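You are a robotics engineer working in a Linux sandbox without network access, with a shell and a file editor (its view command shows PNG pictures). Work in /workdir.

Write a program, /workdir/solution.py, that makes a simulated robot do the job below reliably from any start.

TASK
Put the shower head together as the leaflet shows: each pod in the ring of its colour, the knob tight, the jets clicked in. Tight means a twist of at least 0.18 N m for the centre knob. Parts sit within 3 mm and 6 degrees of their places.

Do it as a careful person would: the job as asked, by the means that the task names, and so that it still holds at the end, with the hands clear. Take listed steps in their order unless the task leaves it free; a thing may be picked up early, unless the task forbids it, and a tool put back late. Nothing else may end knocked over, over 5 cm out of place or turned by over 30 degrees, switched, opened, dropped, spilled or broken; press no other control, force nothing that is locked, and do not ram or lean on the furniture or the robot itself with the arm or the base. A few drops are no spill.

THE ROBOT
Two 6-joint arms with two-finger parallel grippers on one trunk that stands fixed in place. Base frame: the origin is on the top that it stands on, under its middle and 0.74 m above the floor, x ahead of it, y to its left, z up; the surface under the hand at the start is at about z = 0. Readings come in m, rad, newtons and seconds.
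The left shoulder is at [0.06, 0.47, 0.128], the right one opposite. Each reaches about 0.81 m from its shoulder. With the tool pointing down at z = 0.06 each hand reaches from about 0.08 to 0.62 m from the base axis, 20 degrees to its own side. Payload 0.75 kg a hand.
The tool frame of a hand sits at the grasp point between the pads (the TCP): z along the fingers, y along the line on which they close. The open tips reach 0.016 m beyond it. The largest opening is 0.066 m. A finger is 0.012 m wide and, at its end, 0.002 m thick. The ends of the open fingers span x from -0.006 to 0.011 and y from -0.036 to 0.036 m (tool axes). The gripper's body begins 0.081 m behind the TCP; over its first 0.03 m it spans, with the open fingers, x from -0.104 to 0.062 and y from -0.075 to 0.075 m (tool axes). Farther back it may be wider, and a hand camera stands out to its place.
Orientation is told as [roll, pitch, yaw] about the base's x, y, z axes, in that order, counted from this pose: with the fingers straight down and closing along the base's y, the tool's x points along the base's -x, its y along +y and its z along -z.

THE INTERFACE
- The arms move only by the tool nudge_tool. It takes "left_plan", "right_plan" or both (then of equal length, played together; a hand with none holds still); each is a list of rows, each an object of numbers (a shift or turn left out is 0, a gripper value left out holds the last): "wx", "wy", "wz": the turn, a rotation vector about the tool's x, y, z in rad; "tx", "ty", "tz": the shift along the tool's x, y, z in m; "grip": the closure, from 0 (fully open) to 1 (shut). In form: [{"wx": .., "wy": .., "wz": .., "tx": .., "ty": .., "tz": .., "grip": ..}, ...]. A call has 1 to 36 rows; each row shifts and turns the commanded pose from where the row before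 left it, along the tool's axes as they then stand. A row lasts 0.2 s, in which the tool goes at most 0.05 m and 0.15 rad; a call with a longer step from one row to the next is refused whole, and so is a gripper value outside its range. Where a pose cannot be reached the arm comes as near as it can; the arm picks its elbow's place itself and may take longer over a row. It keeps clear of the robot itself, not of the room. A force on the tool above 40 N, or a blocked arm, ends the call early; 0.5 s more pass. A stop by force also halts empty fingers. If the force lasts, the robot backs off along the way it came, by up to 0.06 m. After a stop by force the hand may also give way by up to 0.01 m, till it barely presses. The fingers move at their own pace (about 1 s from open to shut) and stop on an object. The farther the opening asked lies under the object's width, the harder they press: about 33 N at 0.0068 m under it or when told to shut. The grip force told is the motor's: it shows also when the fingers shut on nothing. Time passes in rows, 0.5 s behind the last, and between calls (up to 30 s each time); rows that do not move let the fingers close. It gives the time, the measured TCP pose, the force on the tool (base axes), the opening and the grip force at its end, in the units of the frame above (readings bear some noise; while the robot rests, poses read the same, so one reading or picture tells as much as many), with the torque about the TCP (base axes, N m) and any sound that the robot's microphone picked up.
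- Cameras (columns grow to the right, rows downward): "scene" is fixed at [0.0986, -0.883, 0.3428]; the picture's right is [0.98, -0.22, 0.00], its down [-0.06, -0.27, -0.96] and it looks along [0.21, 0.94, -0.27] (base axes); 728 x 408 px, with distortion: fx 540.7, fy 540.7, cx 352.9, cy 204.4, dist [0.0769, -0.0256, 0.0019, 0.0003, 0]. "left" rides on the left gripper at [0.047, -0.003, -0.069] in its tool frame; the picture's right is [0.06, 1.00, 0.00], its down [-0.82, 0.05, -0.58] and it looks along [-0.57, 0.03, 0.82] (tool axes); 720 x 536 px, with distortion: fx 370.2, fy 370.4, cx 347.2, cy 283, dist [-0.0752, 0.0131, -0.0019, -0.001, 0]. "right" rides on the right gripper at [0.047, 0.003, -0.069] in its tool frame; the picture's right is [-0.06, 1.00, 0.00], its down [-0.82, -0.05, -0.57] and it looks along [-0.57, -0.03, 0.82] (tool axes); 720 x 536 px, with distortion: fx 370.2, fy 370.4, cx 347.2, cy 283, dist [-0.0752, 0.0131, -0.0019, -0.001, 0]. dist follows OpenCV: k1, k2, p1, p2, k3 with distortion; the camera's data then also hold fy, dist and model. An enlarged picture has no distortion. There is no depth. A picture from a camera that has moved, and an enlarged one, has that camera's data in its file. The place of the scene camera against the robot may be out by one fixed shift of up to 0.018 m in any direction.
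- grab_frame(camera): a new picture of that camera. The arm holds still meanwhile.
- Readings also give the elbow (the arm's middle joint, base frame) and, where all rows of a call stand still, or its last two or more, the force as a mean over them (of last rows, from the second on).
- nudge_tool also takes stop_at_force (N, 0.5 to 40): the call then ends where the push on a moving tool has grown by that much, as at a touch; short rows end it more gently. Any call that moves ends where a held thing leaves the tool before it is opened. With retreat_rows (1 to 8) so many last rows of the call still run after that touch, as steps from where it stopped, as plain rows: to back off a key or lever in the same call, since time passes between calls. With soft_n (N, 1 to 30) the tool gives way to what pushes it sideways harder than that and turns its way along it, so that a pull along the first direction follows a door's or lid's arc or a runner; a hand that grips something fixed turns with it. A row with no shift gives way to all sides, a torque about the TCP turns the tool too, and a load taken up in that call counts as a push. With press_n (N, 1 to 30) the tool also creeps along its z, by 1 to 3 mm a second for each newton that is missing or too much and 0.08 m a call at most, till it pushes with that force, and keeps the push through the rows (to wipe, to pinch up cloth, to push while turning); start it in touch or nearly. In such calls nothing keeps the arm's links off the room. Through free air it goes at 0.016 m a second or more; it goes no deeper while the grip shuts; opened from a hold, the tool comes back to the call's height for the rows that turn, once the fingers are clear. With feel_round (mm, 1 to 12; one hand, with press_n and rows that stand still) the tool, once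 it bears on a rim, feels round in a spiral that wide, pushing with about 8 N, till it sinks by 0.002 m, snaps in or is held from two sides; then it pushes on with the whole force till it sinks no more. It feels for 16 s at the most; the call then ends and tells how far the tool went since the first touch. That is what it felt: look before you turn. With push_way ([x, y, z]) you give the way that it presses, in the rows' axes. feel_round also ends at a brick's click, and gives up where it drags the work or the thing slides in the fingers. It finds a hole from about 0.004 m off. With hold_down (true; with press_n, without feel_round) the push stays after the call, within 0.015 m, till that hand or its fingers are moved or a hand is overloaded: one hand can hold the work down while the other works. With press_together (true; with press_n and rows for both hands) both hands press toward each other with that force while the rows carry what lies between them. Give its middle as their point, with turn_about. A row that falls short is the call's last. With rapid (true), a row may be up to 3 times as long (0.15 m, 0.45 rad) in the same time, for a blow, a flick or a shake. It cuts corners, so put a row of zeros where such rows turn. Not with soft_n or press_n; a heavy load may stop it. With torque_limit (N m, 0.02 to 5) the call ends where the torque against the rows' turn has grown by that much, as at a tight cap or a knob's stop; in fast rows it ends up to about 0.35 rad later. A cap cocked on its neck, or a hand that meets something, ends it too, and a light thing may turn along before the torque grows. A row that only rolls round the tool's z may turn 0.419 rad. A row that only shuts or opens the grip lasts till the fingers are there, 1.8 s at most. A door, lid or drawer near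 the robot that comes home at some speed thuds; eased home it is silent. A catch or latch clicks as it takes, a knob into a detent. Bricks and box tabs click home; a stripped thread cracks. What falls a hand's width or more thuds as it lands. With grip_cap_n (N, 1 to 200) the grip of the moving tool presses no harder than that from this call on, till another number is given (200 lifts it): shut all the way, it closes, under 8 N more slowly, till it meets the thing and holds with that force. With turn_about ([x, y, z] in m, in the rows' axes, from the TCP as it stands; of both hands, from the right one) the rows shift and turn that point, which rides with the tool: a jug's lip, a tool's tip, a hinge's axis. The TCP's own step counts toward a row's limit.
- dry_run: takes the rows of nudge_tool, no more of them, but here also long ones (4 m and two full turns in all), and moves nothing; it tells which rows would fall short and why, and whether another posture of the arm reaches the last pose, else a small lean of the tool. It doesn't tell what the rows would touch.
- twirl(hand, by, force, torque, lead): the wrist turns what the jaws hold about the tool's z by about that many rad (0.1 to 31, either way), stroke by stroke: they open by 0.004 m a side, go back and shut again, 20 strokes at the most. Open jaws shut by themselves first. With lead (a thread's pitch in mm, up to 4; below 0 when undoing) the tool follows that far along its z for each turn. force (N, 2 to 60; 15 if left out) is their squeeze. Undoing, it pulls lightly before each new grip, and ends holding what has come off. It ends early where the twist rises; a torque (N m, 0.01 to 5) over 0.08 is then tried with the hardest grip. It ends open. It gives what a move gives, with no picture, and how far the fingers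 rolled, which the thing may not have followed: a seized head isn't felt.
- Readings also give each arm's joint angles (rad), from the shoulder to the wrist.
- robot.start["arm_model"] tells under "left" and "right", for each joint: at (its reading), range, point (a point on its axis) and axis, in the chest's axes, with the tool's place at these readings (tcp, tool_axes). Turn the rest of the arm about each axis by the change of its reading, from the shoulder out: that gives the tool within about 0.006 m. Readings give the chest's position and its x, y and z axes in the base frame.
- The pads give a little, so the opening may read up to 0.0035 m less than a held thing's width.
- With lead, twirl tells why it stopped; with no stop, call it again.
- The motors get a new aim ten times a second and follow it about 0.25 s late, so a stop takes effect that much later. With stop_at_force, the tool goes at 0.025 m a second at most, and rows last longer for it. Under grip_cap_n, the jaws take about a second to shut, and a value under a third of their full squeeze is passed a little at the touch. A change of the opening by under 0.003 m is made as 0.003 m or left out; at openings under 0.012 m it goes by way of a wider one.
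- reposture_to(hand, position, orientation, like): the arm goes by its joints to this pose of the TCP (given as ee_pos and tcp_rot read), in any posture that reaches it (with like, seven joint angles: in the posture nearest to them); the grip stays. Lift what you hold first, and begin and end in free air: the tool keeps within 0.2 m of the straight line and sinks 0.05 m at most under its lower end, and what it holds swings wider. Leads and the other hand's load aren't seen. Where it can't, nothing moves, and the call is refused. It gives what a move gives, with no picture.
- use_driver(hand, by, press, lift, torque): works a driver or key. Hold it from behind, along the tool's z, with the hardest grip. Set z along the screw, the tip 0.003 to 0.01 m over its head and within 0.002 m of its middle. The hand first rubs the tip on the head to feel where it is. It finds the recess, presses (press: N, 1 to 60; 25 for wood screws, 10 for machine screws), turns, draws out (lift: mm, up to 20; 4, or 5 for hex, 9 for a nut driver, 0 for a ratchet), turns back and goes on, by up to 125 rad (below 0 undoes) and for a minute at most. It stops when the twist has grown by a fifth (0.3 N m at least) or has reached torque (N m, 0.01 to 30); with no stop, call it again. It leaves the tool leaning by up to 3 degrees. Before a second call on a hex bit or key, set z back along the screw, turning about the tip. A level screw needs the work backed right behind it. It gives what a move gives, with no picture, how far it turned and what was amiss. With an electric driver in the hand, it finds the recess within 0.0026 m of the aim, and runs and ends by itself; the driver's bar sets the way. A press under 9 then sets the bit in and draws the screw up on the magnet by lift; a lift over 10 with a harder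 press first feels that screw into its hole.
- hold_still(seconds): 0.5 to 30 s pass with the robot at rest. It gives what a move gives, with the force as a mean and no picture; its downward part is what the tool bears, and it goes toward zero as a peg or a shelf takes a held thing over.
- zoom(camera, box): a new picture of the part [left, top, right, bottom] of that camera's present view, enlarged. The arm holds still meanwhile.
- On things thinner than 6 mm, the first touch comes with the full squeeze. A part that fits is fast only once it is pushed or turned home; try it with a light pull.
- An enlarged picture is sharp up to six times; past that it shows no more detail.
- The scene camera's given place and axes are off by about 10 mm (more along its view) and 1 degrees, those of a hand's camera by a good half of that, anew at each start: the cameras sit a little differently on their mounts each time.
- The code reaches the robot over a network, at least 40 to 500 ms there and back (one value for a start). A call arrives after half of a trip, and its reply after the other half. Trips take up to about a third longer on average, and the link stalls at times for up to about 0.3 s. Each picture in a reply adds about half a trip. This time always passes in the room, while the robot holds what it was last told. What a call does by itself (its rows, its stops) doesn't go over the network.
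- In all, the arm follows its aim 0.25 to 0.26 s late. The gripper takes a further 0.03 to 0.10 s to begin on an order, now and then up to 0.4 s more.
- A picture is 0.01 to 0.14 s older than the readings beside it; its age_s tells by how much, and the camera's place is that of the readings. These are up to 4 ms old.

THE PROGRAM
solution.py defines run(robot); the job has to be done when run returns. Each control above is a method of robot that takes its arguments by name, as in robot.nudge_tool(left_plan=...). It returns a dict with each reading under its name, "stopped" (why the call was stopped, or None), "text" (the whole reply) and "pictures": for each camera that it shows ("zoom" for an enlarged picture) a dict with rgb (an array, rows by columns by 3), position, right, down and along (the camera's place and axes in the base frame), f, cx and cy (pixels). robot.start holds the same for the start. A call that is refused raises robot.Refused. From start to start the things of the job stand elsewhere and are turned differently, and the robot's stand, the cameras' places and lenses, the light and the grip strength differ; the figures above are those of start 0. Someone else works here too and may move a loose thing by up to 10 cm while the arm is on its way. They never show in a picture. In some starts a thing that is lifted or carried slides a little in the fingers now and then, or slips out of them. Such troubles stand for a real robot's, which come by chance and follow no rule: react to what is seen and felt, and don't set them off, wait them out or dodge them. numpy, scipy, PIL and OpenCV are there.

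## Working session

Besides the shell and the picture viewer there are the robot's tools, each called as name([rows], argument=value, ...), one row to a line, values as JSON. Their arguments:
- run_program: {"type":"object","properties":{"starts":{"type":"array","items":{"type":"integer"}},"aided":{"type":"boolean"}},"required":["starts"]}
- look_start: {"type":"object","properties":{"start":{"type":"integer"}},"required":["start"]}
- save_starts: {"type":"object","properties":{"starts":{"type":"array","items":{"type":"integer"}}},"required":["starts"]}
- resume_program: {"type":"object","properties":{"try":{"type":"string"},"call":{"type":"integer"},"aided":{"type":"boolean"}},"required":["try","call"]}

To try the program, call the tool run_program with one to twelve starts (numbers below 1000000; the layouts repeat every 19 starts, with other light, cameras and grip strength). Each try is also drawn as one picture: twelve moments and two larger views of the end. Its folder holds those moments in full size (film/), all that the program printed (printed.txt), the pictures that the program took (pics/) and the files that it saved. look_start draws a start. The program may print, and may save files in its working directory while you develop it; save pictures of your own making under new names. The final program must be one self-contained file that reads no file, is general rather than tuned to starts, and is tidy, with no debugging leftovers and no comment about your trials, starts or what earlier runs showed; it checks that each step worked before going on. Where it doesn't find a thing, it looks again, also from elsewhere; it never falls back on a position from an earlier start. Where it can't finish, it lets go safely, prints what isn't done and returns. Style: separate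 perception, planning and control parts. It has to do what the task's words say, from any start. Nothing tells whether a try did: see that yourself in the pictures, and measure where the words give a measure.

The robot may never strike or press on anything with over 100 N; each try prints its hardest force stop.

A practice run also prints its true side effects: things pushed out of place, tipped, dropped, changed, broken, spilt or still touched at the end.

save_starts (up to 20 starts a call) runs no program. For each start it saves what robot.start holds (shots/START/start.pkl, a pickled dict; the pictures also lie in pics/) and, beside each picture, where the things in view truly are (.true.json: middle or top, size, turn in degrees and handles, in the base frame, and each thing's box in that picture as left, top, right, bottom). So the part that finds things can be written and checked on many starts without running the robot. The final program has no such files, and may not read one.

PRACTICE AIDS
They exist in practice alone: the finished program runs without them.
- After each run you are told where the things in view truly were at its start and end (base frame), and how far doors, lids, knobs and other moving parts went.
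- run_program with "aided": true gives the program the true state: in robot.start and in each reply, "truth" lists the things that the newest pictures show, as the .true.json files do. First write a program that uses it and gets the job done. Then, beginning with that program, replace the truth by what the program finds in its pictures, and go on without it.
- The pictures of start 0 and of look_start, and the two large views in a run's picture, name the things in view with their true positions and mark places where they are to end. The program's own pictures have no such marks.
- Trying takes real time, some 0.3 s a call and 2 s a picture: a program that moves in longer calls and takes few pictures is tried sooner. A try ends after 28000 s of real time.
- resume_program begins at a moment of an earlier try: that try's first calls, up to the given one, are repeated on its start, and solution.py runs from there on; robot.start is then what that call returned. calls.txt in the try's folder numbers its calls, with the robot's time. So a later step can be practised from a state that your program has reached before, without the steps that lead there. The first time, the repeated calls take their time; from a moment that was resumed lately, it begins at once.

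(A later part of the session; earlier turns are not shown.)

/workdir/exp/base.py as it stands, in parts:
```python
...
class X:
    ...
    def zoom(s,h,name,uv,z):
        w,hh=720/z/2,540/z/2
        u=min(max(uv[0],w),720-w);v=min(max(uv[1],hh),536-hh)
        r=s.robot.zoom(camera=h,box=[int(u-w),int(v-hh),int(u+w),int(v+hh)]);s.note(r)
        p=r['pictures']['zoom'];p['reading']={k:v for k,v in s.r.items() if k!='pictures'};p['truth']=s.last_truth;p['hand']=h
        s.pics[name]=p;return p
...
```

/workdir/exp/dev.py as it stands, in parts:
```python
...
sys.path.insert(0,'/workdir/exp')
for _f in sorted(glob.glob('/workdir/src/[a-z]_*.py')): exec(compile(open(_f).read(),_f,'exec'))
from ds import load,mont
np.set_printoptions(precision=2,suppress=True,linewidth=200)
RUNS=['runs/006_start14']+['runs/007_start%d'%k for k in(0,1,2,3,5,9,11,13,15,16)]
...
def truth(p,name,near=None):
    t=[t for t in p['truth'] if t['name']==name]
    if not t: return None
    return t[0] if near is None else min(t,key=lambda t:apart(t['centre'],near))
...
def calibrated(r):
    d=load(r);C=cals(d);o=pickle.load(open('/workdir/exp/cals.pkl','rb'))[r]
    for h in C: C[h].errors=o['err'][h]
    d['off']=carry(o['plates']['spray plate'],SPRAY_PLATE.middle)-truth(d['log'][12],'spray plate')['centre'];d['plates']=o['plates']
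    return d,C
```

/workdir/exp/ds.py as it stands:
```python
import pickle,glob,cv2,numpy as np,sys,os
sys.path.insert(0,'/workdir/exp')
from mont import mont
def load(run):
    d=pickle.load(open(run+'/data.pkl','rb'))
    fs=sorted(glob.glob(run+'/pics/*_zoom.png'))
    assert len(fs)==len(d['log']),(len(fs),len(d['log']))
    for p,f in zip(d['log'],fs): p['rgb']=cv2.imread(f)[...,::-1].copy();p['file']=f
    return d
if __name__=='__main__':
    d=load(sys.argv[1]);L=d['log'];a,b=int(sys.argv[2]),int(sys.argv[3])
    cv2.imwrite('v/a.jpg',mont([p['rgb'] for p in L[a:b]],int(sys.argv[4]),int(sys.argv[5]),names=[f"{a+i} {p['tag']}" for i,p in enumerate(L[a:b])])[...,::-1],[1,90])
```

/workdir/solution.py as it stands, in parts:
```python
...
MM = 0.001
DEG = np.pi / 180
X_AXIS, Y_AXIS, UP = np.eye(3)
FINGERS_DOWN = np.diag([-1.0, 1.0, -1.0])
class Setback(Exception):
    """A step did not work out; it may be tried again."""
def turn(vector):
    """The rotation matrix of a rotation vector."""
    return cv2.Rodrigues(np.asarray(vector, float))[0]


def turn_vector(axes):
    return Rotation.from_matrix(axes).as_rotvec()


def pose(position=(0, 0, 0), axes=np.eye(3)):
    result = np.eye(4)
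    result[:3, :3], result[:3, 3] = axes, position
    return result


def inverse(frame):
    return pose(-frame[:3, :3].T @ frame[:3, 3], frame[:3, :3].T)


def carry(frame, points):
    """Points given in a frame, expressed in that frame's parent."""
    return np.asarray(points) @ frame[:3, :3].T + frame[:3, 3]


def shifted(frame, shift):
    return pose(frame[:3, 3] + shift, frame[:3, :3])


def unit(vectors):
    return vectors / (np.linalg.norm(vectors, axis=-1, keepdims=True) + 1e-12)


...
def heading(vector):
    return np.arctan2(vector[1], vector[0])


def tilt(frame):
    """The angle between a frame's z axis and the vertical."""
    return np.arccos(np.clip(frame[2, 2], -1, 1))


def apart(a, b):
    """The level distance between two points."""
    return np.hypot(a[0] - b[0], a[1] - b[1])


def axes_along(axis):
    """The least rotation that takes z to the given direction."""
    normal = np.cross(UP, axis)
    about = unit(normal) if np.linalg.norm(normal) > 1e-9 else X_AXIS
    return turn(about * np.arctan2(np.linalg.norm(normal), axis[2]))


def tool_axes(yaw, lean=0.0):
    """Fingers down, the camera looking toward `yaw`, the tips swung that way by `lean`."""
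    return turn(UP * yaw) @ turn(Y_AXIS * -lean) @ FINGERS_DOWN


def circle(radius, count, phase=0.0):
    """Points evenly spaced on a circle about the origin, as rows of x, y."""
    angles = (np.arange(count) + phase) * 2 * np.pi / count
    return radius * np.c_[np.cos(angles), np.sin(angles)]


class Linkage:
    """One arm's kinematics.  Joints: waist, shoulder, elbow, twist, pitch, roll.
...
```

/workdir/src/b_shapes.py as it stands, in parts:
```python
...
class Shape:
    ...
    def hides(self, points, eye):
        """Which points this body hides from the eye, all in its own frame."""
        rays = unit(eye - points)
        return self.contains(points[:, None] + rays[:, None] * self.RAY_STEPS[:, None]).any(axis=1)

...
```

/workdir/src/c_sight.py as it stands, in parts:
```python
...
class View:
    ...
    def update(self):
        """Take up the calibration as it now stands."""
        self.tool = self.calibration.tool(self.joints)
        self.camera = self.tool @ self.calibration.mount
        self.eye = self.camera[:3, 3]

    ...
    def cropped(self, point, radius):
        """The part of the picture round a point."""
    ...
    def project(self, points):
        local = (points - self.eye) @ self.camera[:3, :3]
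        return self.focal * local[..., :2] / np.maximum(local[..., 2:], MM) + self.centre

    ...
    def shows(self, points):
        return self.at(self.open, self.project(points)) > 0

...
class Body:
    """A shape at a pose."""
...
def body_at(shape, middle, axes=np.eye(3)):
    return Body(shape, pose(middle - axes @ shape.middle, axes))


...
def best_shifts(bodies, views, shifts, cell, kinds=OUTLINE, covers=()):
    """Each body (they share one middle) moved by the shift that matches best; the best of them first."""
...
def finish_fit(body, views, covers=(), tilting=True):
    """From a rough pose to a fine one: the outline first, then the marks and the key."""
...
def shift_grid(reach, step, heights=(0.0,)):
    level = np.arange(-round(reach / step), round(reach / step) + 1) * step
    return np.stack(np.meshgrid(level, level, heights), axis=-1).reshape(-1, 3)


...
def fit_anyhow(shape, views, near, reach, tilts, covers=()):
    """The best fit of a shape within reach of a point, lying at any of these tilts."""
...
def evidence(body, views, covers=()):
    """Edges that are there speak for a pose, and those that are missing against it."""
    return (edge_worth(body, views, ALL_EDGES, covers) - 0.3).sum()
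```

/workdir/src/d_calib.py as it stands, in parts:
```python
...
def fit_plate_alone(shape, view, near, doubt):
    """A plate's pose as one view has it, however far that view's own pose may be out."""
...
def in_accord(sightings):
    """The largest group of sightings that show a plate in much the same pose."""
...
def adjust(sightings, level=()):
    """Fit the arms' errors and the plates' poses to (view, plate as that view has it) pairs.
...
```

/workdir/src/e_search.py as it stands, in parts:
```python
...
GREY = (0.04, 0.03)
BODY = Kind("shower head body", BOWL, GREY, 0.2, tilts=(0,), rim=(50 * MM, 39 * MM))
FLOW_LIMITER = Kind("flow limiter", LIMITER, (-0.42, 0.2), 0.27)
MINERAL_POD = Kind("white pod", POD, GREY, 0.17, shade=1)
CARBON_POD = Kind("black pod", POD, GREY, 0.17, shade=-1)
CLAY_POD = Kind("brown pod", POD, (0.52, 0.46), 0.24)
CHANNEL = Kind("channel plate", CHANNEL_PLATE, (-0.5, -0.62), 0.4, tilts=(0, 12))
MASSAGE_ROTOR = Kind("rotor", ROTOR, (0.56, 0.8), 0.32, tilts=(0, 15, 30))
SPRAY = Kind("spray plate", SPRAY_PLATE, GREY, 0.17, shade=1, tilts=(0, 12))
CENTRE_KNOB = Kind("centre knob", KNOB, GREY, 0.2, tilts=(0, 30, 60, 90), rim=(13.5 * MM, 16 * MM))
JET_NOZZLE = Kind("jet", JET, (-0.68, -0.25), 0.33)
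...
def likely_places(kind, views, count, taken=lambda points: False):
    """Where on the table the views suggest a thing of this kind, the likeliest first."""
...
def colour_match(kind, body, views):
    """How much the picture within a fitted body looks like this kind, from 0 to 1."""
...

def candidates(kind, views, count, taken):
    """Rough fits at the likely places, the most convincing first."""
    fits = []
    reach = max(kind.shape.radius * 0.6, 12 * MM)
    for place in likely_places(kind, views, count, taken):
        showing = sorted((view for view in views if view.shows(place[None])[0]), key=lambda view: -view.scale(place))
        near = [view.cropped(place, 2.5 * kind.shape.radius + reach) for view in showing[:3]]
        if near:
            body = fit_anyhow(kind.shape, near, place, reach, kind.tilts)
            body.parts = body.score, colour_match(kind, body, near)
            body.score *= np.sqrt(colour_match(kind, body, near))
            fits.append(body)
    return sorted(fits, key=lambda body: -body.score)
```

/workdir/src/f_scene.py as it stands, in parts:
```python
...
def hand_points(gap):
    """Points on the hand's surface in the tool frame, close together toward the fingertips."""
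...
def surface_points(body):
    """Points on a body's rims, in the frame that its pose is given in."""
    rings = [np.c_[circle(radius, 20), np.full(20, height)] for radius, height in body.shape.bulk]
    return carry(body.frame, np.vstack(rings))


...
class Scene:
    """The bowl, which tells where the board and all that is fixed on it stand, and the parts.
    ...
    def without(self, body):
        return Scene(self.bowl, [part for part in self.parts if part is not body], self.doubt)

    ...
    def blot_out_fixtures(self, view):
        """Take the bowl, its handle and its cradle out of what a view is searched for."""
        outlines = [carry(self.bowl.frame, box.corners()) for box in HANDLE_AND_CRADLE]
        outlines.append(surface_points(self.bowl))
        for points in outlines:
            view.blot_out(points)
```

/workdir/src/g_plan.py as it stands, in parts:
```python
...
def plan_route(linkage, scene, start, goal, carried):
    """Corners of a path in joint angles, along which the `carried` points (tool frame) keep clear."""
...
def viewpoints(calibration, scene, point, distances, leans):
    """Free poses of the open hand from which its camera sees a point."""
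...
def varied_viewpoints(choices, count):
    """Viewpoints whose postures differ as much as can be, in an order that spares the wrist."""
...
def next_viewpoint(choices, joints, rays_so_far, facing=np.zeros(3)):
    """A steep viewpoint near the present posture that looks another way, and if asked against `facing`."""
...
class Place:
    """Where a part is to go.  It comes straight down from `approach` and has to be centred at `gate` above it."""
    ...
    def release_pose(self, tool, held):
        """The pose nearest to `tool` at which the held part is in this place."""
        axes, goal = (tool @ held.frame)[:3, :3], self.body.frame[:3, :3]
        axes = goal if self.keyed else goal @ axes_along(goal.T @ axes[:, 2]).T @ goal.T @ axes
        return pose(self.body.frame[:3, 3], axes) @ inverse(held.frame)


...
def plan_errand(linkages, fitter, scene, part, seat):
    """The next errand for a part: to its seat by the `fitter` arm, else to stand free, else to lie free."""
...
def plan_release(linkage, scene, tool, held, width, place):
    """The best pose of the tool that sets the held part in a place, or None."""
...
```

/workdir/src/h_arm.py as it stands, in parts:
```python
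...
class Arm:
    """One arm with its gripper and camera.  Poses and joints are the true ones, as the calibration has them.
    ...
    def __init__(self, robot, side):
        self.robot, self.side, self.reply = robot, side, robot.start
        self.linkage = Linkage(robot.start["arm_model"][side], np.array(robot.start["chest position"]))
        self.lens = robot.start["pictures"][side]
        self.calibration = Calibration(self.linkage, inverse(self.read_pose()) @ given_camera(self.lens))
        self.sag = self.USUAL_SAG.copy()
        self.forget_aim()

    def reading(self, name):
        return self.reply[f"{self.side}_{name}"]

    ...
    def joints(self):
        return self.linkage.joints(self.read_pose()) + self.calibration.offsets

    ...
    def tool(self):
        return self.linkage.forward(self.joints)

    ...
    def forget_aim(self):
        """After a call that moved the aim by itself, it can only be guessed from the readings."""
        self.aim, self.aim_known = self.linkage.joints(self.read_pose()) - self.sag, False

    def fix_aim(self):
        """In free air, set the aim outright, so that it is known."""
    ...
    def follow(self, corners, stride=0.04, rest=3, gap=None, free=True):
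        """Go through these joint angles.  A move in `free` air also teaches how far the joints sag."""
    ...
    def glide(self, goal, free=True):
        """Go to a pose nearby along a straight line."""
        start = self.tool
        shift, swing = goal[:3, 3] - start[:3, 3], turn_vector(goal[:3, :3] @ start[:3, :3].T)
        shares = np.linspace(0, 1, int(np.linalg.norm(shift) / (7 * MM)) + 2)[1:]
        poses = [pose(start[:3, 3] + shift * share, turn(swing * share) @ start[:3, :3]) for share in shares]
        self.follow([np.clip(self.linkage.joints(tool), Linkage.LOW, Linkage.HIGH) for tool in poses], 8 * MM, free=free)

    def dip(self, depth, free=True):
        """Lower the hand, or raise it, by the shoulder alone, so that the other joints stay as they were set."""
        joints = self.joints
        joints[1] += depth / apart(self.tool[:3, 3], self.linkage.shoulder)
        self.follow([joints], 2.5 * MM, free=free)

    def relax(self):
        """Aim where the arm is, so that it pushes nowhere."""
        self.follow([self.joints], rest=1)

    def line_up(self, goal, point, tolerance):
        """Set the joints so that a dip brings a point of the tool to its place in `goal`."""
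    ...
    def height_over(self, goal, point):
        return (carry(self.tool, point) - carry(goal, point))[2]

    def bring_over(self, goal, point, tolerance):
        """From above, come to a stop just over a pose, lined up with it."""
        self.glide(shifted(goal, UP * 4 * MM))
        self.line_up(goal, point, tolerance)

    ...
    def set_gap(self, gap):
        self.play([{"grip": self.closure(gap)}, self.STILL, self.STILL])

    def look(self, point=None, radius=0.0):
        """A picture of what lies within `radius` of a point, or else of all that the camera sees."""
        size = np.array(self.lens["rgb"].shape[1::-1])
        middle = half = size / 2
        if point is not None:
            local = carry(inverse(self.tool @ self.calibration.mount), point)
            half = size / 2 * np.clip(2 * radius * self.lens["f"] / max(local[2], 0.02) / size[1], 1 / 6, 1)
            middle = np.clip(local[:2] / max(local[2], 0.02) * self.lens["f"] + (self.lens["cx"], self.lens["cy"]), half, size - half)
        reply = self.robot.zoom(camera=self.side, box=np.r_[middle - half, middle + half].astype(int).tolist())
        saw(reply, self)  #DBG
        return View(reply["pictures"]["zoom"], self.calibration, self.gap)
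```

```bash
cd /workdir && python - <<'E'
s=open('src/e_search.py').read()
i=s.index("def candidates(")
s=s[:i]+'''def conviction(kind, body, views):
    return body.score * np.sqrt(colour_match(kind, body, views))


def rough_fit(kind, views, place, reach):
    """A fit near a place, from the three views that show it largest; scored by edges and colour."""
    showing = sorted((view for view in views if view.shows(place[None])[0]), key=lambda view: -view.scale(place))
    near = [view.cropped(place, 1.5 * kind.shape.radius + kind.shape.girth + reach) for view in showing[:3]]
    if not near:
        return body_at(kind.shape, place)
    body = fit_anyhow(kind.shape, near, place, reach, kind.tilts)
    body.score = conviction(kind, body, near)
    return body


def take_stock(wanted, views):
    """For each kind, rough fits at its likely places, the most convincing first.  `wanted` tells how many there are."""
    stock, settled = {}, []

    def taken(points):
        return np.any([np.zeros(points.shape[:2], bool)] + [np.linalg.norm(points[..., :2] - body.middle[:2], axis=-1)
                                                           < body.shape.girth + 3 * MM for body in settled], axis=0)

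    for kind in sorted(wanted, key=lambda kind: (kind.hue == GREY and kind is not SPRAY, -kind.shade)):
        places = likely_places(kind, views, wanted[kind] + (3 if kind.hue == GREY else 1), taken)
        fits = [rough_fit(kind, views, place, max(0.5 * kind.shape.girth, 10 * MM)) for place in places]
        stock[kind] = sorted((body for body in fits if body.score > 0.1), key=lambda body: -body.score)
        settled += [body for body in stock[kind][:wanted[kind]] if body.score > 0.4]
    return stock


def ring_centres(bowl, views):
    """Where each pod belongs in the bowl's frame: the small ring is the limiter's, the others go by colour."""
    small, *large = np.roll(circle(RING_CIRCLE, 4), 2, axis=0)
    tones = []
    for centre in large:
        crest = carry(bowl.frame, np.c_[centre + circle(12.8 * MM, 24), np.full(24, 12 * MM)])
        tones.append(np.median(np.vstack([view.at(view.tones, view.project(crest))[view.shows(crest) & ~bowl.hides(crest, view.eye)]
                                          for view in views]), axis=0))
    white, black, brown = max(permutations(range(3)), key=lambda k: tones[k[0]][0] - tones[k[1]][0] + 2 * tones[k[2]][1:].sum())
    return {FLOW_LIMITER: small, MINERAL_POD: large[white], CARBON_POD: large[black], CLAY_POD: large[brown]}


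def fit_in_hand(held, view):
    """Where a held part truly sits, in the tool frame; it may have slid, or swung about the line between the pads."""
    expected = Body(held.shape, view.tool @ held.frame)
    closing, pinch = view.tool[:3, 1], carry(view.tool, (0, 0, 13 * MM))
    shifts = shift_grid(6 * MM, 0.4 * MM)[:, [0, 2, 1]] @ view.tool[:3, :3].T
    fits = []
    for swing in np.array([0, -10, 10, -20, 20, -35, 35, -50, 50]) * DEG:
        swung = Body(held.shape, pose(pinch, turn(closing * swing)) @ pose(-pinch) @ expected.frame)
        fits.append(finish_fit(best_shifts([swung], [view], shifts, 0.4 * MM)[0], [view]))
        if fits[0].score > 0.7:
            break
    best = max(fits, key=lambda body: evidence(body, [view]))
    return Body(held.shape, inverse(view.tool) @ best.frame, best.score)
'''
open('src/e_search.py','w').write(s)
E
cat > src/i_job.py <<'E'


# =============================================================================
# The job: getting to know the bench
# =============================================================================

FITTER, HELPER = "right", "left"
SURVEY_LANES = {"right": (-0.06, -0.22, -0.38), "left": (0.04, 0.17, 0.31)}
SURVEY_STOPS = ((0.22, -0.1), (0.29, 0.0), (0.33, 0.3))
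PARKED = {"right": pose((0.3, -0.42, 0.2), FINGERS_DOWN), "left": pose((0.3, 0.42, 0.2), FINGERS_DOWN)}


class Bench:
    """The two arms, and what they have seen of the things before them."""

    def __init__(self, robot):
        self.arms = {side: Arm(robot, side) for side in (HELPER, FITTER)}
        self.linkages = {side: arm.linkage for side, arm in self.arms.items()}
        self.parked = set()
        self.bowl, self.doubt, self.rings = None, 0.0, {}
        self.wanted = {kind: 1 for kind in (FLOW_LIMITER, MINERAL_POD, CARBON_POD, CLAY_POD, CHANNEL, MASSAGE_ROTOR, SPRAY, CENTRE_KNOB)}
        self.wanted[JET_NOZZLE] = 4
        self.stock, self.fitted = {}, []
        self.surveys = 0

    @property
    def scene(self):
        loose = [body for kind, bodies in self.stock.items() for body in bodies[:self.wanted[kind]]]
        return Scene(self.bowl, loose + self.fitted, self.doubt)

    def travel(self, arm, tool, gap=None, held=None, rest=3):
        """Take one hand to a pose by a free way, the other being parked first."""
        for other in self.arms.values():
            if other is not arm:
                self.park(other)
        self.parked.discard(arm.side)
        self.move(arm, tool, gap, held, rest)

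    def move(self, arm, tool, gap=None, held=None, rest=3):
        arm.fix_aim()
        corners = [np.clip(arm.linkage.joints(tool), Linkage.LOW, Linkage.HIGH)]
        if self.bowl:
            carried = [hand_points(arm.gap), surface_points(held) if held else hand_points(gap or arm.gap)]
            corners = plan_route(arm.linkage, self.scene, arm.joints, corners[0], np.vstack(carried))
        arm.follow(corners, gap=gap, rest=rest)

    def park(self, arm):
        if arm.side not in self.parked:
            self.move(arm, PARKED[arm.side], rest=0)
            self.parked.add(arm.side)

    def view_from(self, arm, spot, point, radius, rest=4):
        self.travel(arm, spot.tool, WIDE_OPEN, rest=rest)
        return arm.look(point, radius)

    def survey(self):
        """Pictures of the whole table; each time from slightly other places."""
        views, aside = [], (0, 0.04, -0.04)[self.surveys % 3]
        for arm in self.arms.values():
            for k, y in enumerate(SURVEY_LANES[arm.side]):
                for x, lean in SURVEY_STOPS[::1 - 2 * (k % 2)]:
                    self.travel(arm, pose((x, y + aside, 0.2), tool_axes(-6 * aside, lean)), WIDE_OPEN)
                    views.append(arm.look())
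        self.surveys += 1
        return views

    def sight(self, arm, shape, near, count, distances, leans):
        """Views of a plate or the bowl from many postures, each with the pose that it alone shows."""
        sightings = []
        for spot in varied_viewpoints(viewpoints(arm.calibration, self.scene, near, distances, leans), count):
            view = self.view_from(arm, spot, near, 0.07, rest=7)
            sightings.append((view, fit_plate_alone(shape, view, near, 0.04)))
        log("sight", arm.side, np.array([body.score for _, body in sightings]), len(in_accord(sightings)))  #DBG
        sightings = in_accord(sightings)
        if len(sightings) < 0.65 * count:
            raise Setback("the pictures for the calibration do not agree")
        return sightings

    def calibrate(self, views):
        """Learn each arm's errors on the plate nearer to it and on the bowl, and with that where the bowl stands."""
        plates = [(kind.shape, place) for kind in (SPRAY, CHANNEL) for place in likely_places(kind, views, 1)]
        bowls = [place for place in likely_places(BODY, views, 3) if all(apart(place, other) > 0.08 for _, other in plates)]
        if not plates or not bowls:
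            raise Setback("the bowl or the plates are not to be seen")
        self.bowl, self.doubt = Body(BOWL, pose((*bowls[0][:2], BOARD_TOP))), 0.03
        sightings = []
        for side, count, distances, leans in ((FITTER, 6, (0.16, 0.2), (-0.2, 0, 0.2, 0.4)), (HELPER, 4, (0.2, 0.24), (0.2, 0.4, 0.6))):
            arm = self.arms[side]
            shape, place = min(plates, key=lambda plate: apart(plate[1], arm.linkage.shoulder))
            own = self.sight(arm, shape, place, 8, (0.17, 0.23), (-0.3, 0, 0.3))
            adjust(own)
            if side == FITTER:
                self.bowl.frame[:2, 3] = self.bowl_by([view for view in views if view.calibration is arm.calibration]).middle[:2]
            self.doubt = 0.015
            sightings += own + self.sight(arm, BOWL, self.bowl.middle, count, distances, leans)
            bodies, misfits = adjust(sightings, level=[BOWL])
            self.bowl = bodies[BOWL]
            log("adjust", misfits / MM, self.bowl.frame[:3, 3] / MM, tilt(self.bowl.frame) / DEG, heading(self.bowl.frame[:3, 0]) / DEG, "\n  ", arm.calibration.errors / np.r_[[DEG] * 6, [MM] * 3, [DEG] * 3])  #DBG
            if misfits.max() > 1.2 * MM:
                raise Setback("the calibration does not fit its pictures")
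        self.doubt = 0.0
        self.rings = ring_centres(self.bowl, [view for view, body in sightings if body.shape is BOWL])

    def bowl_by(self, views):
        for view in views:
            view.update()
        return rough_fit(BODY, views, self.bowl.middle, 0.045)

    def take_stock(self, views):
        for view in views:
            view.update()
            self.scene.blot_out_fixtures(view)
        self.stock = take_stock({kind: count for kind, count in self.wanted.items() if count}, views)
        log_stock(self)  #DBG

    def get_bearings(self):
        for attempts_left in (2, 1, 0):
            try:
                views = self.survey()
                self.calibrate(views)
                return self.take_stock(views)
            except Setback as trouble:
                log("SETBACK bearings", trouble)  #DBG
                if not attempts_left:
                    raise

    def close_ups(self, arm, body, scene):
        """Ever more close views of a place, each from another side; `facing` may be sent for the next one."""
        choices = viewpoints(arm.calibration, scene, body.middle, (0.17,), (0.05, 0.25, 0.45, 0.65))
        if not choices:
            choices = viewpoints(arm.calibration, scene, body.middle, (0.22, 0.27), (0.05, 0.25, 0.45, 0.65))
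        return choices

    def add_view(self, arm, views, choices, body, facing=np.zeros(3)):
        spot = next_viewpoint(choices, arm.joints, [unit(body.middle - view.eye) for view in views], facing)
        views.append(self.view_from(arm, spot, body.middle, body.shape.girth + 0.022))

    def inspect(self, kind, guess):
        """The part at a place where one is guessed to lie, as close views show it; None if it is not there."""
        arm = min(self.arms.values(), key=lambda arm: apart(arm.linkage.shoulder, guess.middle) - 0.15 * (arm.side == FITTER))
        choices, views, covers = self.close_ups(arm, guess, self.scene.without(guess)), [], [self.bowl, *self.fitted]
        if not choices:
            return None
        self.add_view(arm, views, choices, guess)
        self.add_view(arm, views, choices, guess)
        body = fit_anyhow(kind.shape, views, guess.middle, 0.016, kind.tilts, covers)
        if 20 * DEG < tilt(body.frame) < 160 * DEG and body.score > 0.35:
            self.add_view(arm, views, choices, body, facing=body.axis)
            body = fit_anyhow(kind.shape, views, body.middle, 0.005, kind.tilts, covers)
        log_fit("inspect " + arm.side, kind, body, colour_match(kind, body, views))  #DBG
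        return body if body.score > 0.5 and conviction(kind, body, views) > 0.33 else None

    def find(self, kind):
        """A loose part of this kind.  It is taken out of the stock."""
        for searches_left in (2, 1, 0):
            while self.stock[kind]:
                body = self.inspect(kind, self.stock[kind][0])
                del self.stock[kind][0]
                if body:
                    return body
            if searches_left:
                self.take_stock(self.survey())
        raise Setback("it is nowhere to be seen")


# =============================================================================
# The job: handling the parts
# =============================================================================

PINCH = np.array([PAD_MIDDLE, 0, 13 * MM])


def centred(held):
    """A held part as the pads will have set it: between them, and square to them."""
    axis = held.axis * (0, 1, 0) if abs(held.axis[1]) > 0.7 else held.axis * (1, 0, 1)
    axes = axes_along(unit(axis)) @ axes_along(held.axis).T if False else turn(np.cross(held.axis, unit(axis))) @ held.frame[:3, :3]
    return body_at(held.shape, held.middle * (1, 0, 1), axes)


class Fitter:
    """Brings the parts to their seats, one by one."""

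    def __init__(self, bench):
        self.bench = bench

    def seat(self, height, centre=(0, 0), *, shape, approach, gate, tolerance=0.35 * MM):
        """A place in the bowl; `approach` and `gate` are heights in the bowl's frame, in mm like `height`."""
        body = Body(shape, self.bench.bowl.frame @ pose((*centre, height * MM)))
        return Place(body, (approach - height) * MM, (gate - height) * MM, tolerance, keyed=len(shape.key) > 0)

    def steps(self):
        """The leaflet's steps in their order."""
        for kind, centre in self.bench.rings.items():
            yield kind, self.seat(6, centre, shape=kind.shape, approach=47, gate=12)
        yield CHANNEL, self.seat(22, shape=CHANNEL_PLATE, approach=76, gate=52)
        yield MASSAGE_ROTOR, self.seat(26, shape=ROTOR, approach=76, gate=38)
        yield SPRAY, self.seat(39, shape=SPRAY_PLATE, approach=76, gate=52)
        yield CENTRE_KNOB, self.seat(53, shape=KNOB, approach=78, gate=64)
        for centre in circle(JET_CIRCLE, 4, 0.5):
            yield JET_NOZZLE, self.seat(39, centre, shape=JET, approach=62, gate=43)

    def pick(self, arm, kind, part, errand):
        """Take a part; returns it in the tool frame."""
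        bench = self.bench
        bench.stock[kind].insert(0, part)
        bench.travel(arm, shifted(errand.grasp, UP * LIFT), errand.opening)
        view = arm.look(part.middle, part.shape.girth + 0.01)
        seen = best_shifts([part], [view], shift_grid(4 * MM, 0.2 * MM), 0.3 * MM, ALL_EDGES, [bench.bowl, *bench.fitted])[0]
        log("  hover", "%.2f" % seen.score, (seen.middle - part.middle) / MM)  #DBG
        if seen.score < 0.15:
            raise Setback("it is no longer where it was")
        grasp = shifted(errand.grasp, seen.middle - part.middle)
        arm.bring_over(grasp, PINCH, 1.0 * MM)
        arm.dip(arm.height_over(grasp, PINCH))
        log("  at grasp", (carry(arm.tool, PINCH) - carry(grasp, PINCH)) / MM)  #DBG
        held = centred(Body(part.shape, inverse(arm.tool) @ seen.frame))
        arm.set_gap(0)
        log("  gap", arm.gap / MM, errand.width / MM, arm.reading("gripper_force"))  #DBG
        if not -5 * MM < arm.gap - errand.width < 2 * MM:
            self.let_go(arm, errand.opening, LIFT)
            raise Setback("the fingers missed it")
        del bench.stock[kind][0]
        arm.glide(shifted(arm.tool, UP * LIFT))
        return held

    def let_go(self, arm, gap, lift):
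        arm.relax()
        arm.set_gap(gap)
        arm.dip(-5 * MM)
        arm.glide(shifted(arm.tool, UP * (lift - 5 * MM)))

    def look_in_hand(self, arm, kind, held):
        view = arm.look(carry(arm.tool, held.middle), held.shape.girth + 0.012)
        seen = fit_in_hand(held, view)
        log("  in hand %.2f" % seen.score, held.middle / MM, "->", seen.middle / MM, "axis", held.axis / DEG, "->", seen.axis / DEG)  #DBG
        return seen if seen.score > 0.4 else held

    def carry_over(self, arm, kind, held, width, place):
        """Bring a held part over a place.  Returns the pose at which to let it go, and the part as it is held."""
        for _ in range(3):
            planned = plan_release(arm.linkage, self.bench.scene, arm.tool, held, width, place)
            if planned is None:
                break
            self.bench.travel(arm, shifted(planned, UP * place.approach), held=held)
            held = self.look_in_hand(arm, kind, held)
            release = place.release_pose(planned, held)
            if np.linalg.norm(turn_vector(release[:3, :3] @ planned[:3, :3].T)) < 4 * DEG:
                return release, held
        raise Setback("it does not sit right in the fingers")

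    def set_down(self, arm, release, held, place):
        """Lower a part into its place; returns how far above it the part came to rest."""
        foot = held.frame[:3, 3]
        arm.glide(shifted(release, UP * place.approach))
        if place.gate:
            arm.line_up(shifted(release, UP * (place.approach - 3 * MM)), foot, 1.0 * MM)
        gate = shifted(release, UP * place.gate)
        arm.bring_over(gate, foot, place.tolerance)
        if place.gate > 8 * MM and held.shape is not KNOB:
            arm.dip(arm.height_over(gate, foot) + 4 * MM, free=False)
            log("  past gate", (carry(arm.tool, foot) - carry(gate, foot)) / MM, arm.reading("force"))  #DBG
            arm.glide(shifted(arm.tool, -UP * max(arm.height_over(release, foot) - 2 * MM, 0)), free=False)
        arm.dip(arm.height_over(release, foot) + (5 * MM if place.gate else 2 * MM), free=False)
        log("  down", (carry(arm.tool, foot) - carry(release, foot)) / MM, arm.reading("force"), arm.reply["text"][-200:] if "ound" in arm.reply["text"] else "")  #DBG
        return arm.height_over(release, foot)

    def in_seat(self, kind, place):
        """Whether pictures show the part in its seat."""
        bench, arm = self.bench, self.bench.arms[FITTER]
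        choices, views, covers = bench.close_ups(arm, place.body, bench.scene), [], [bench.bowl, *bench.fitted]
        bench.add_view(arm, views, choices, place.body)
        bench.add_view(arm, views, choices, place.body)
        body = finish_fit(place.body, views, covers)
        log_fit("seat check", kind, body, colour_match(kind, body, views))  #DBG
        log("   off seat", carry(inverse(place.body.frame), body.frame[:3, 3]) / MM, tilt(inverse(place.body.frame) @ body.frame) / DEG)  #DBG
        return body.score > 0.4 and np.linalg.norm(body.middle - place.body.middle) < 2 * MM

    def fit(self, kind, seat):
        bench = self.bench
        for _ in range(5):
            part = bench.find(kind)
            bench.wanted[kind] -= 1
            errand = plan_errand(bench.linkages, FITTER, bench.scene, part, seat)
            bench.wanted[kind] += 1
            log_errand(errand, part, seat)  #DBG
            arm = bench.arms[errand.side]
            held = self.pick(arm, kind, part, errand)
            release, held = self.carry_over(arm, kind, held, errand.width, errand.place)
            self.set_down(arm, release, held, errand.place)
            if errand.place is seat and kind in (CENTRE_KNOB, JET_NOZZLE):
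                experiment(self, arm, kind, release, held, seat)  #DBG
            bench.stock[kind].insert(0, errand.place.body)
            self.let_go(arm, errand.width + LETTING_GO, errand.place.approach)
            if errand.place is seat and self.in_seat(kind, seat):
                bench.fitted.append(bench.stock[kind].pop(0))
                bench.wanted[kind] -= 1
                return
        raise Setback("it would not go in")


def run(robot):
    bench = Bench(robot)
    bench = restore(bench, robot)  #DBG
    if not bench.stock:  #DBG
        bench.get_bearings()
    fitter = Fitter(bench)
    for k, (kind, seat) in enumerate(fitter.steps()):
        if k < len(bench.fitted): continue  #DBG
        checkpoint(bench, robot, kind.name)  #DBG
        for _ in range(3):
            try:
                fitter.fit(kind, seat)
                break
            except Setback as trouble:
                log("SETBACK", trouble)  #DBG
        else:
            return
E
cat > exp/dbg.py <<'E'


# ---- debugging aids
import pickle, time, os
np.set_printoptions(precision=2, suppress=True, linewidth=220)
DBG = {"truth": [], "pics": 0, "off": np.zeros(3), "t0": time.time(), "views": []}
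NAMES = {"white pod": "mineral bead pod", "black pod": "carbon bead pod", "brown pod": "clay bead pod", "rotor": "massage rotor", "jet": "jet nozzle"}
def log(*a):
    print("[%d p%d]" % (getattr(DBG.get("robot"), "_n", 0), DBG["pics"]), *a, flush=True)
def saw(reply, arm):
    DBG["pics"] += 1
    for t in reply.get("truth") or []:
        if "centre" in t:
            DBG["truth"] = [u for u in DBG["truth"] if u["name"] != t["name"] or (t["name"] == "jet nozzle" and apart(u["centre"], t["centre"]) > 0.008)] + [t]
    p = {k: v for k, v in reply["pictures"]["zoom"].items() if k != "rgb"}
    p.update(n=DBG["robot"]._n, side=arm.side, gap=arm.gap, errors=arm.calibration.errors.copy(), mount=arm.calibration.given_mount, truth=reply.get("truth"))
    with open("views.pkl", "ab") as f: pickle.dump(p, f)
def true_of(kind, body):
    ts = [t for t in DBG["truth"] if t["name"] == NAMES.get(kind.name, kind.name)]
    if not ts: return ""
    t = min(ts, key=lambda t: apart(t["centre"], body.middle))
    return "| truth off %s tilt %s" % ((body.middle - t["centre"]) / MM, t.get("tilt"))
def log_fit(tag, kind, body, colour):
    log(tag, kind.name, "score %.2f col %.2f" % (body.score, colour), body.middle / MM, "tilt %.1f" % (tilt(body.frame) / DEG), true_of(kind, body))
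def log_stock(bench):
    for kind, bodies in bench.stock.items():
        ts = [t for t in DBG["truth"] if t["name"] == NAMES.get(kind.name, kind.name)]
        log("stock", kind.name, " ".join("%.2f%s(%d,%d)" % (b.score, "*" if any(apart(t["centre"], b.middle) < 0.012 for t in ts) else "", *(b.middle[:2] / MM)) for b in bodies))
def log_errand(e, part, seat):
    log("errand", e.side, "SEAT" if e.place is seat else "to %s tilt %d" % (e.place.body.middle / MM, tilt(e.place.body.frame) / DEG), "merit %.1f" % e.merit, "open %.0f" % (e.opening / MM), "psi %.0f slant %.0f" % (np.arccos(np.clip(-e.grasp[:3, 2] @ part.axis, -1, 1)) / DEG, 180 - tilt(e.grasp) / DEG), "t=%.0f" % (time.time() - DBG["t0"]))
class _P(pickle.Pickler):
    def persistent_id(self, o):
        if o is DBG["robot"]: return "robot"
        if isinstance(o, (Shape, Kind)): return next(k for k, v in globals().items() if v is o)
        if isinstance(o, type) and globals().get(o.__name__) is o: return o.__name__
class _U(pickle.Unpickler):
    def persistent_load(self, k): return DBG["robot"] if k == "robot" else globals()[k]
def checkpoint(bench, robot, tag):
    log("=====", tag, "t=%.0f clock=%s" % (time.time() - DBG["t0"], bench.arms["right"].reply.get("clock")))
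    with open("state%d.pkl" % robot._n, "wb") as f: _P(f).dump(bench)
def restore(bench, robot):
    DBG["robot"] = robot
    return bench
def make_bench(robot):
    DBG["robot"] = robot
    if RESUME:
        import io
        return _U(io.BytesIO(RESUME)).load()
    with open("start.pkl", "wb") as f: pickle.dump({k: v for k, v in robot.start.items() if k != "pictures"}, f)
    return Bench(robot)
E
cat > exp/experiment.py <<'E'
def experiment(fitter, arm, kind, release, held, seat):
    foot = held.frame[:3, 3]
    def tell(tag):
        log("   EXP", tag, (carry(arm.tool, foot) - carry(release, foot)) / MM, arm.reading("force"), arm.reading("moment"), "gap", arm.gap / MM, arm.reply["stopped"], "|", [l for l in arm.reply["text"].split("\n") if not l.startswith(("left_", "right_", "chest", "clock"))])
    tell("start")
    if kind is CENTRE_KNOB:
        for k in range(4):
            arm.reply = arm.robot.twirl(hand=arm.side, by=31, force=15, torque=0.25, lead=1.0)
            tell("twirl"); arm.look(seat.body.middle, 0.03)
            if "twist" in arm.reply["text"] and "N m" in arm.reply["text"] and k: break
    else:
        for f in (10, 20, 30):
            arm.reply = arm.robot.nudge_tool(right_plan=[{"tx": 0}] * 10, press_n=f, push_way=(arm.tool[:3, :3].T @ -UP).tolist())
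            tell("press %d" % f); arm.look(seat.body.middle, 0.03)
            if "click" in arm.reply["text"]: break
    arm.forget_aim()
E
cat > build.py <<'E'
"""build.py [final] [resume=state.pkl]"""
import glob,sys,re
src=''.join(open(f).read().rstrip('\n')+'\n' for f in sorted(glob.glob('/workdir/src/[a-z]_*.py')))
if 'final' in sys.argv:
    src=''.join(l for l in src.splitlines(True) if not l.rstrip().endswith('#DBG'))
else:
    res=[a[7:] for a in sys.argv if a.startswith('resume=')]
    src=src.replace("    bench = Bench(robot)\n","    bench = make_bench(robot)\n")
    src+=open('/workdir/exp/dbg.py').read()+open('/workdir/exp/experiment.py').read()
    src+='RESUME = %r\n'%(open(res[0],'rb').read() if res else None)
compile(src,'solution.py','exec')
open('/workdir/solution.py','w').write(src)
print(src.count('\n'),'lines')
E
sed -i 's/    axes = axes_along(unit(axis)) @ axes_along(held.axis).T if False else turn/    axes = turn/; /bench = restore(bench, robot)/d' src/i_job.py
sed -i 's/        self.lens = robot.start\["pictures"\]\[side\]/        picture = robot.start["pictures"][side]\n        self.size, self.focal, self.centre = np.array(picture["rgb"].shape[1::-1]), picture["f"], (picture["cx"], picture["cy"])/; s/given_camera(self.lens)/given_camera(picture)/' src/h_arm.py
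python - <<'E'
s=open('/workdir/src/h_arm.py').read()
old=s[s.index('        size = np.array(self.lens["rgb"]'):s.index('        reply = self.robot.zoom(')]
new='''        middle = half = self.size / 2
        if point is not None:
            local = carry(inverse(self.tool @ self.calibration.mount), point)
            scale = self.focal / max(local[2], 0.02)
            half = half * np.clip(radius * scale / half[1], 1 / 6, 1)
            middle = np.clip(local[:2] * scale + self.centre, half, self.size - half)
'''
open('/workdir/src/h_arm.py','w').write(s.replace(old,new))
E
python build.py
cat > exp/t16.py <<'E'
from dev import *
exec(open('exp/dbg.py').read())
for r in [RUNS[int(a)] for a in sys.argv[1:]]:
    d,C=calibrated(r);S=views(d,C,'survey');V=views(d,C,'bowl');t0=time.time()
    DBG['truth']=[dict(t,centre=np.array(t['centre'])+d['off']) for v in S for t in v.p['truth'] if 'centre' in t]
    t=truth(V[0].p,'shower head body')
    bowl=fit_anyhow(BOWL,V,np.array([t['centre'][0]+.061,t['centre'][1],.044])+d['off'],0.015,(0,))
    class B: pass
    b=Bench.__new__(Bench);b.bowl=bowl;b.doubt=0;b.fitted=[];b.stock={}
    b.wanted={k:1 for k in (FLOW_LIMITER, MINERAL_POD, CARBON_POD, CLAY_POD, CHANNEL, MASSAGE_ROTOR, SPRAY, CENTRE_KNOB)};b.wanted[JET_NOZZLE]=4
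    b.rings=ring_centres(bowl,V);print(r,{k.name:v for k,v in b.rings.items()})
    b.take_stock(S);print('%.0fs'%(time.time()-t0))
    L={h:C[h].linkage for h in C}
    for kind,seat in Fitter(b).steps():
        part=b.stock[kind].pop(0);b.wanted[kind]-=1
        for n in range(4):
            t0=time.time()
            try: e=plan_errand(L,'right',b.scene,part,seat)
            except Setback as x: print('FAIL',kind.name,x);break
            DBG['t0']=t0;print(kind.name,'tilt %d'%(tilt(part.frame)/DEG),end=' ');log_errand(e,part,seat)
            if e.place is seat: break
            part=e.place.body
        b.fitted.append(seat.body)
E
python exp/t16.py 0
```

```text
1842 lines
runs/006_start14 {'flow limiter': array([-0.03,  0.  ]), 'white pod': array([0.03, 0.  ]), 'black pod': array([0.  , 0.03]), 'brown pod': array([-0.  , -0.03])}Traceback (most recent call last):
  File "/workdir/exp/t16.py", line 12, in <module>
    b.take_stock(S);print('%.0fs'%(time.time()-t0))
    ~~~~~~~~~~~~^^^
  File "/workdir/src/i_job.py", line 114, in take_stock
    log_stock(self)  #DBG
    ^^^^^^^^^
NameError: name 'log_stock' is not defined
```

```bash
cd /workdir && sed -i "s#^from ds import load,mont#exec(open('/workdir/exp/dbg.py').read())\nfrom ds import load,mont#" exp/dev.py && sed -i "/^exec(open('exp\/dbg.py')/d" exp/t16.py && python exp/t16.py 0
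```

```text
runs/006_start14 {'flow limiter': array([-0.03,  0.  ]), 'white pod': array([0.03, 0.  ]), 'black pod': array([0.  , 0.03]), 'brown pod': array([-0.  , -0.03])}
[0 p0] stock spray plate 0.57*(399,-341) 0.11(547,-251)
[0 p0] stock flow limiter 0.66*(457,-13) 0.14(506,-324)
[0 p0] stock brown pod 0.66*(184,132) 0.27(304,73)
[0 p0] stock channel plate 0.50*(481,197)
[0 p0] stock rotor 0.23*(305,73)
[0 p0] stock jet 0.52*(325,-265) 0.40*(516,-325) 0.40*(187,-271) 0.38*(250,-232)
[0 p0] stock white pod 0.52*(232,180) 0.27(529,108) 0.23(496,31) 0.22(506,-285)
[0 p0] stock centre knob 0.50*(468,-450) 0.28(217,65) 0.28(410,-65) 0.18(355,-95)
[0 p0] stock black pod 0.58*(214,64) 0.43(353,-112) 0.16(313,-142) 0.12(362,-158)
22s
flow limiter tilt 175 [0 p0] errand right to [319.99 -45.08  21.58] tilt 89 merit -18.9 open 28 psi 140 slant 44 t=2
flow limiter tilt 89 [0 p0] errand right to [319.99 -45.08  22.58] tilt 0 merit -12.1 open 28 psi 50 slant 40 t=0
flow limiter tilt 0 [0 p0] errand right SEAT merit -0.7 open 28 psi 0 slant 0 t=0
white pod tilt 1 [0 p0] errand left to [170.    14.98  10.82] tilt 0 merit -1.3 open 36 psi 0 slant 1 t=1
white pod tilt 0 [0 p0] errand right SEAT merit -1.4 open 36 psi 10 slant 10 t=0
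black pod tilt 0 [0 p0] errand right SEAT merit -3.7 open 36 psi 10 slant 11 t=1
brown pod tilt 5 [0 p0] errand right SEAT merit -2.8 open 36 psi 10 slant 15 t=0
channel plate tilt 0 [0 p0] errand left to [140.    89.98  11.21] tilt 0 merit -8.2 open 34 psi 0 slant 0 t=2
channel plate tilt 0 [0 p0] errand right SEAT merit -0.3 open 34 psi 0 slant 0 t=0
rotor tilt 11 [0 p0] errand right SEAT merit -0.8 open 60 psi 0 slant 11 t=0
spray plate tilt 0 [0 p0] errand right SEAT merit -1.9 open 38 psi 0 slant 0 t=1
centre knob tilt 0 [0 p0] errand right SEAT merit -4.0 open 43 psi 0 slant 1 t=0
jet tilt 2 [0 p0] errand right SEAT merit -1.0 open 27 psi 0 slant 3 t=0
jet tilt 6 [0 p0] errand right SEAT merit -12.5 open 27 psi 10 slant 15 t=2
jet tilt 0 [0 p0] errand right SEAT merit -1.0 open 27 psi 0 slant 1 t=0
jet tilt 86 [0 p0] errand right to [ 334.99 -240.07   21.02] tilt 0 merit -12.5 open 27 psi 50 slant 37 t=1
jet tilt 0 [0 p0] errand right SEAT merit -1.2 open 27 psi 0 slant 0 t=0
```

```bash
cd /workdir && cat exp/t5.py | head -20; cat > exp/t17.py <<'E'
from dev import *
K={'clay bead pod':CLAY_POD,'mineral bead pod':MINERAL_POD,'carbon bead pod':CARBON_POD,'flow limiter':FLOW_LIMITER,'jet nozzle':JET_NOZZLE,'centre knob':CENTRE_KNOB,'massage rotor':MASSAGE_ROTOR}
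out={n:[] for n in K};hue={n:[] for n in K}
for r in RUNS:
    d,C=calibrated(r)
    for n,k in K.items():
        V=views(d,C,n)[:2]
        if len(V)<2: continue
        t=truth(V[1].p,n,V[1].p['aim'])
        if t is None or apart(t['centre'],V[1].p['aim'])>0.005: continue
        b=fit_anyhow(k.shape,V,np.array(t['centre'])+d['off'],0.016,k.tilts)
        out[n].append('%.2f/%.2f'%(b.score,colour_match(k,b,V)))
        if n=='massage rotor': hue[n].append(np.median(V[0].at(V[0].tones,V[0].project(carry(b.frame,np.c_[circle(.012,16),np.full(16,.011)]))),axis=0))
for n in K: print(n,*out[n])
print(np.array(hue['massage rotor']))
E
python exp/t17.py
```

```text
from dev import *
from rz import *
SH={'clay bead pod':POD,'mineral bead pod':POD,'carbon bead pod':POD,'flow limiter':LIMITER,'jet nozzle':JET,'centre knob':KNOB,'massage rotor':ROTOR}
R={}
for r in RUNS:
    d,C=calibrated(r);line=''
    for tag,Sh in SH.items():
        V=views(d,C,tag)
        for k in range(0,len(V),2):
            vv=V[k:k+2];t=truth(vv[0].p,tag,vv[0].p['aim']);t2=truth(vv[1].p,tag,vv[0].p['aim'])
            if t is None or t2 is None or t['centre']!=t2['centre'] or apart(t['centre'],vv[0].p['aim'])>0.005: print('  moved',r,tag);continue
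            t0=time.time();b=fit_anyhow(Sh,vv,np.array(t['centre'])+d['off'],0.015,(0,30,60,90,120,150,180) if Sh is not ROTOR else (0,20))
            e=(b.middle-t['centre']-d['off'])*1000
            line+=' %s%s %.2f %d/%d'%('!!' if abs(tilt(b.frame)/DEG-t['tilt'])>5 else '',tag[:4],b.score,tilt(b.frame)/DEG,t['tilt'])+' z%.1f;'%e[2]
            R[r,tag,k]=b.frame
    print(r[9:],line,'%.1fs'%(time.time()-t0))
pickle.dump(R,open('exp/fits.pkl','wb'))
clay bead pod 0.90/0.85 0.93/0.85 0.89/0.84 0.90/0.87 0.91/0.86 0.84/0.84 0.79/0.90 0.86/0.66 0.79/0.98 0.87/0.89 0.70/0.89
mineral bead pod 0.82/0.75 0.87/0.84 0.84/0.71 0.87/0.85 0.77/0.78 0.88/0.68 0.65/0.91 0.63/0.59 0.78/0.59 0.71/0.71 0.81/0.92
carbon bead pod 0.86/0.94 0.91/0.99 0.87/0.91 0.79/0.81 0.81/0.93 0.83/0.80 0.88/0.95 0.77/0.82 0.90/0.85 0.60/0.97 0.77/0.92
flow limiter 0.88/0.96 0.90/0.92 0.78/0.94 0.86/0.96 0.84/0.91 0.84/0.95 0.79/0.91 0.89/0.89 0.85/0.93 0.89/0.86 0.88/0.88
jet nozzle 0.78/0.95 0.91/0.97 0.88/0.93 0.82/0.95 0.88/0.93 0.86/0.89 0.86/0.95 0.77/0.79 0.83/0.96 0.87/0.93 0.85/0.83
centre knob 0.79/0.81 0.76/0.87 0.74/0.75 0.70/0.94 0.74/0.89 0.66/0.89 0.75/0.71 0.38/0.73 0.58/0.81 0.77/0.96 0.75/0.85
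massage rotor 0.85/0.85 0.87/0.84 0.85/0.83 0.76/0.75 0.76/0.57 0.84/0.79 0.86/0.77 0.81/0.94 0.85/0.90 0.89/0.76 0.78/0.79
[[5.21 0.5  0.72]
 [5.17 0.53 0.71]
 [5.19 0.49 0.56]
 [5.2  0.49 0.85]
 [5.39 0.26 0.51]
 [5.05 0.57 0.8 ]
 [5.35 0.34 0.36]
 [5.01 0.51 0.73]
 [5.2  0.53 0.7 ]
 [5.36 0.27 0.34]
 [5.16 0.53 0.64]]
```

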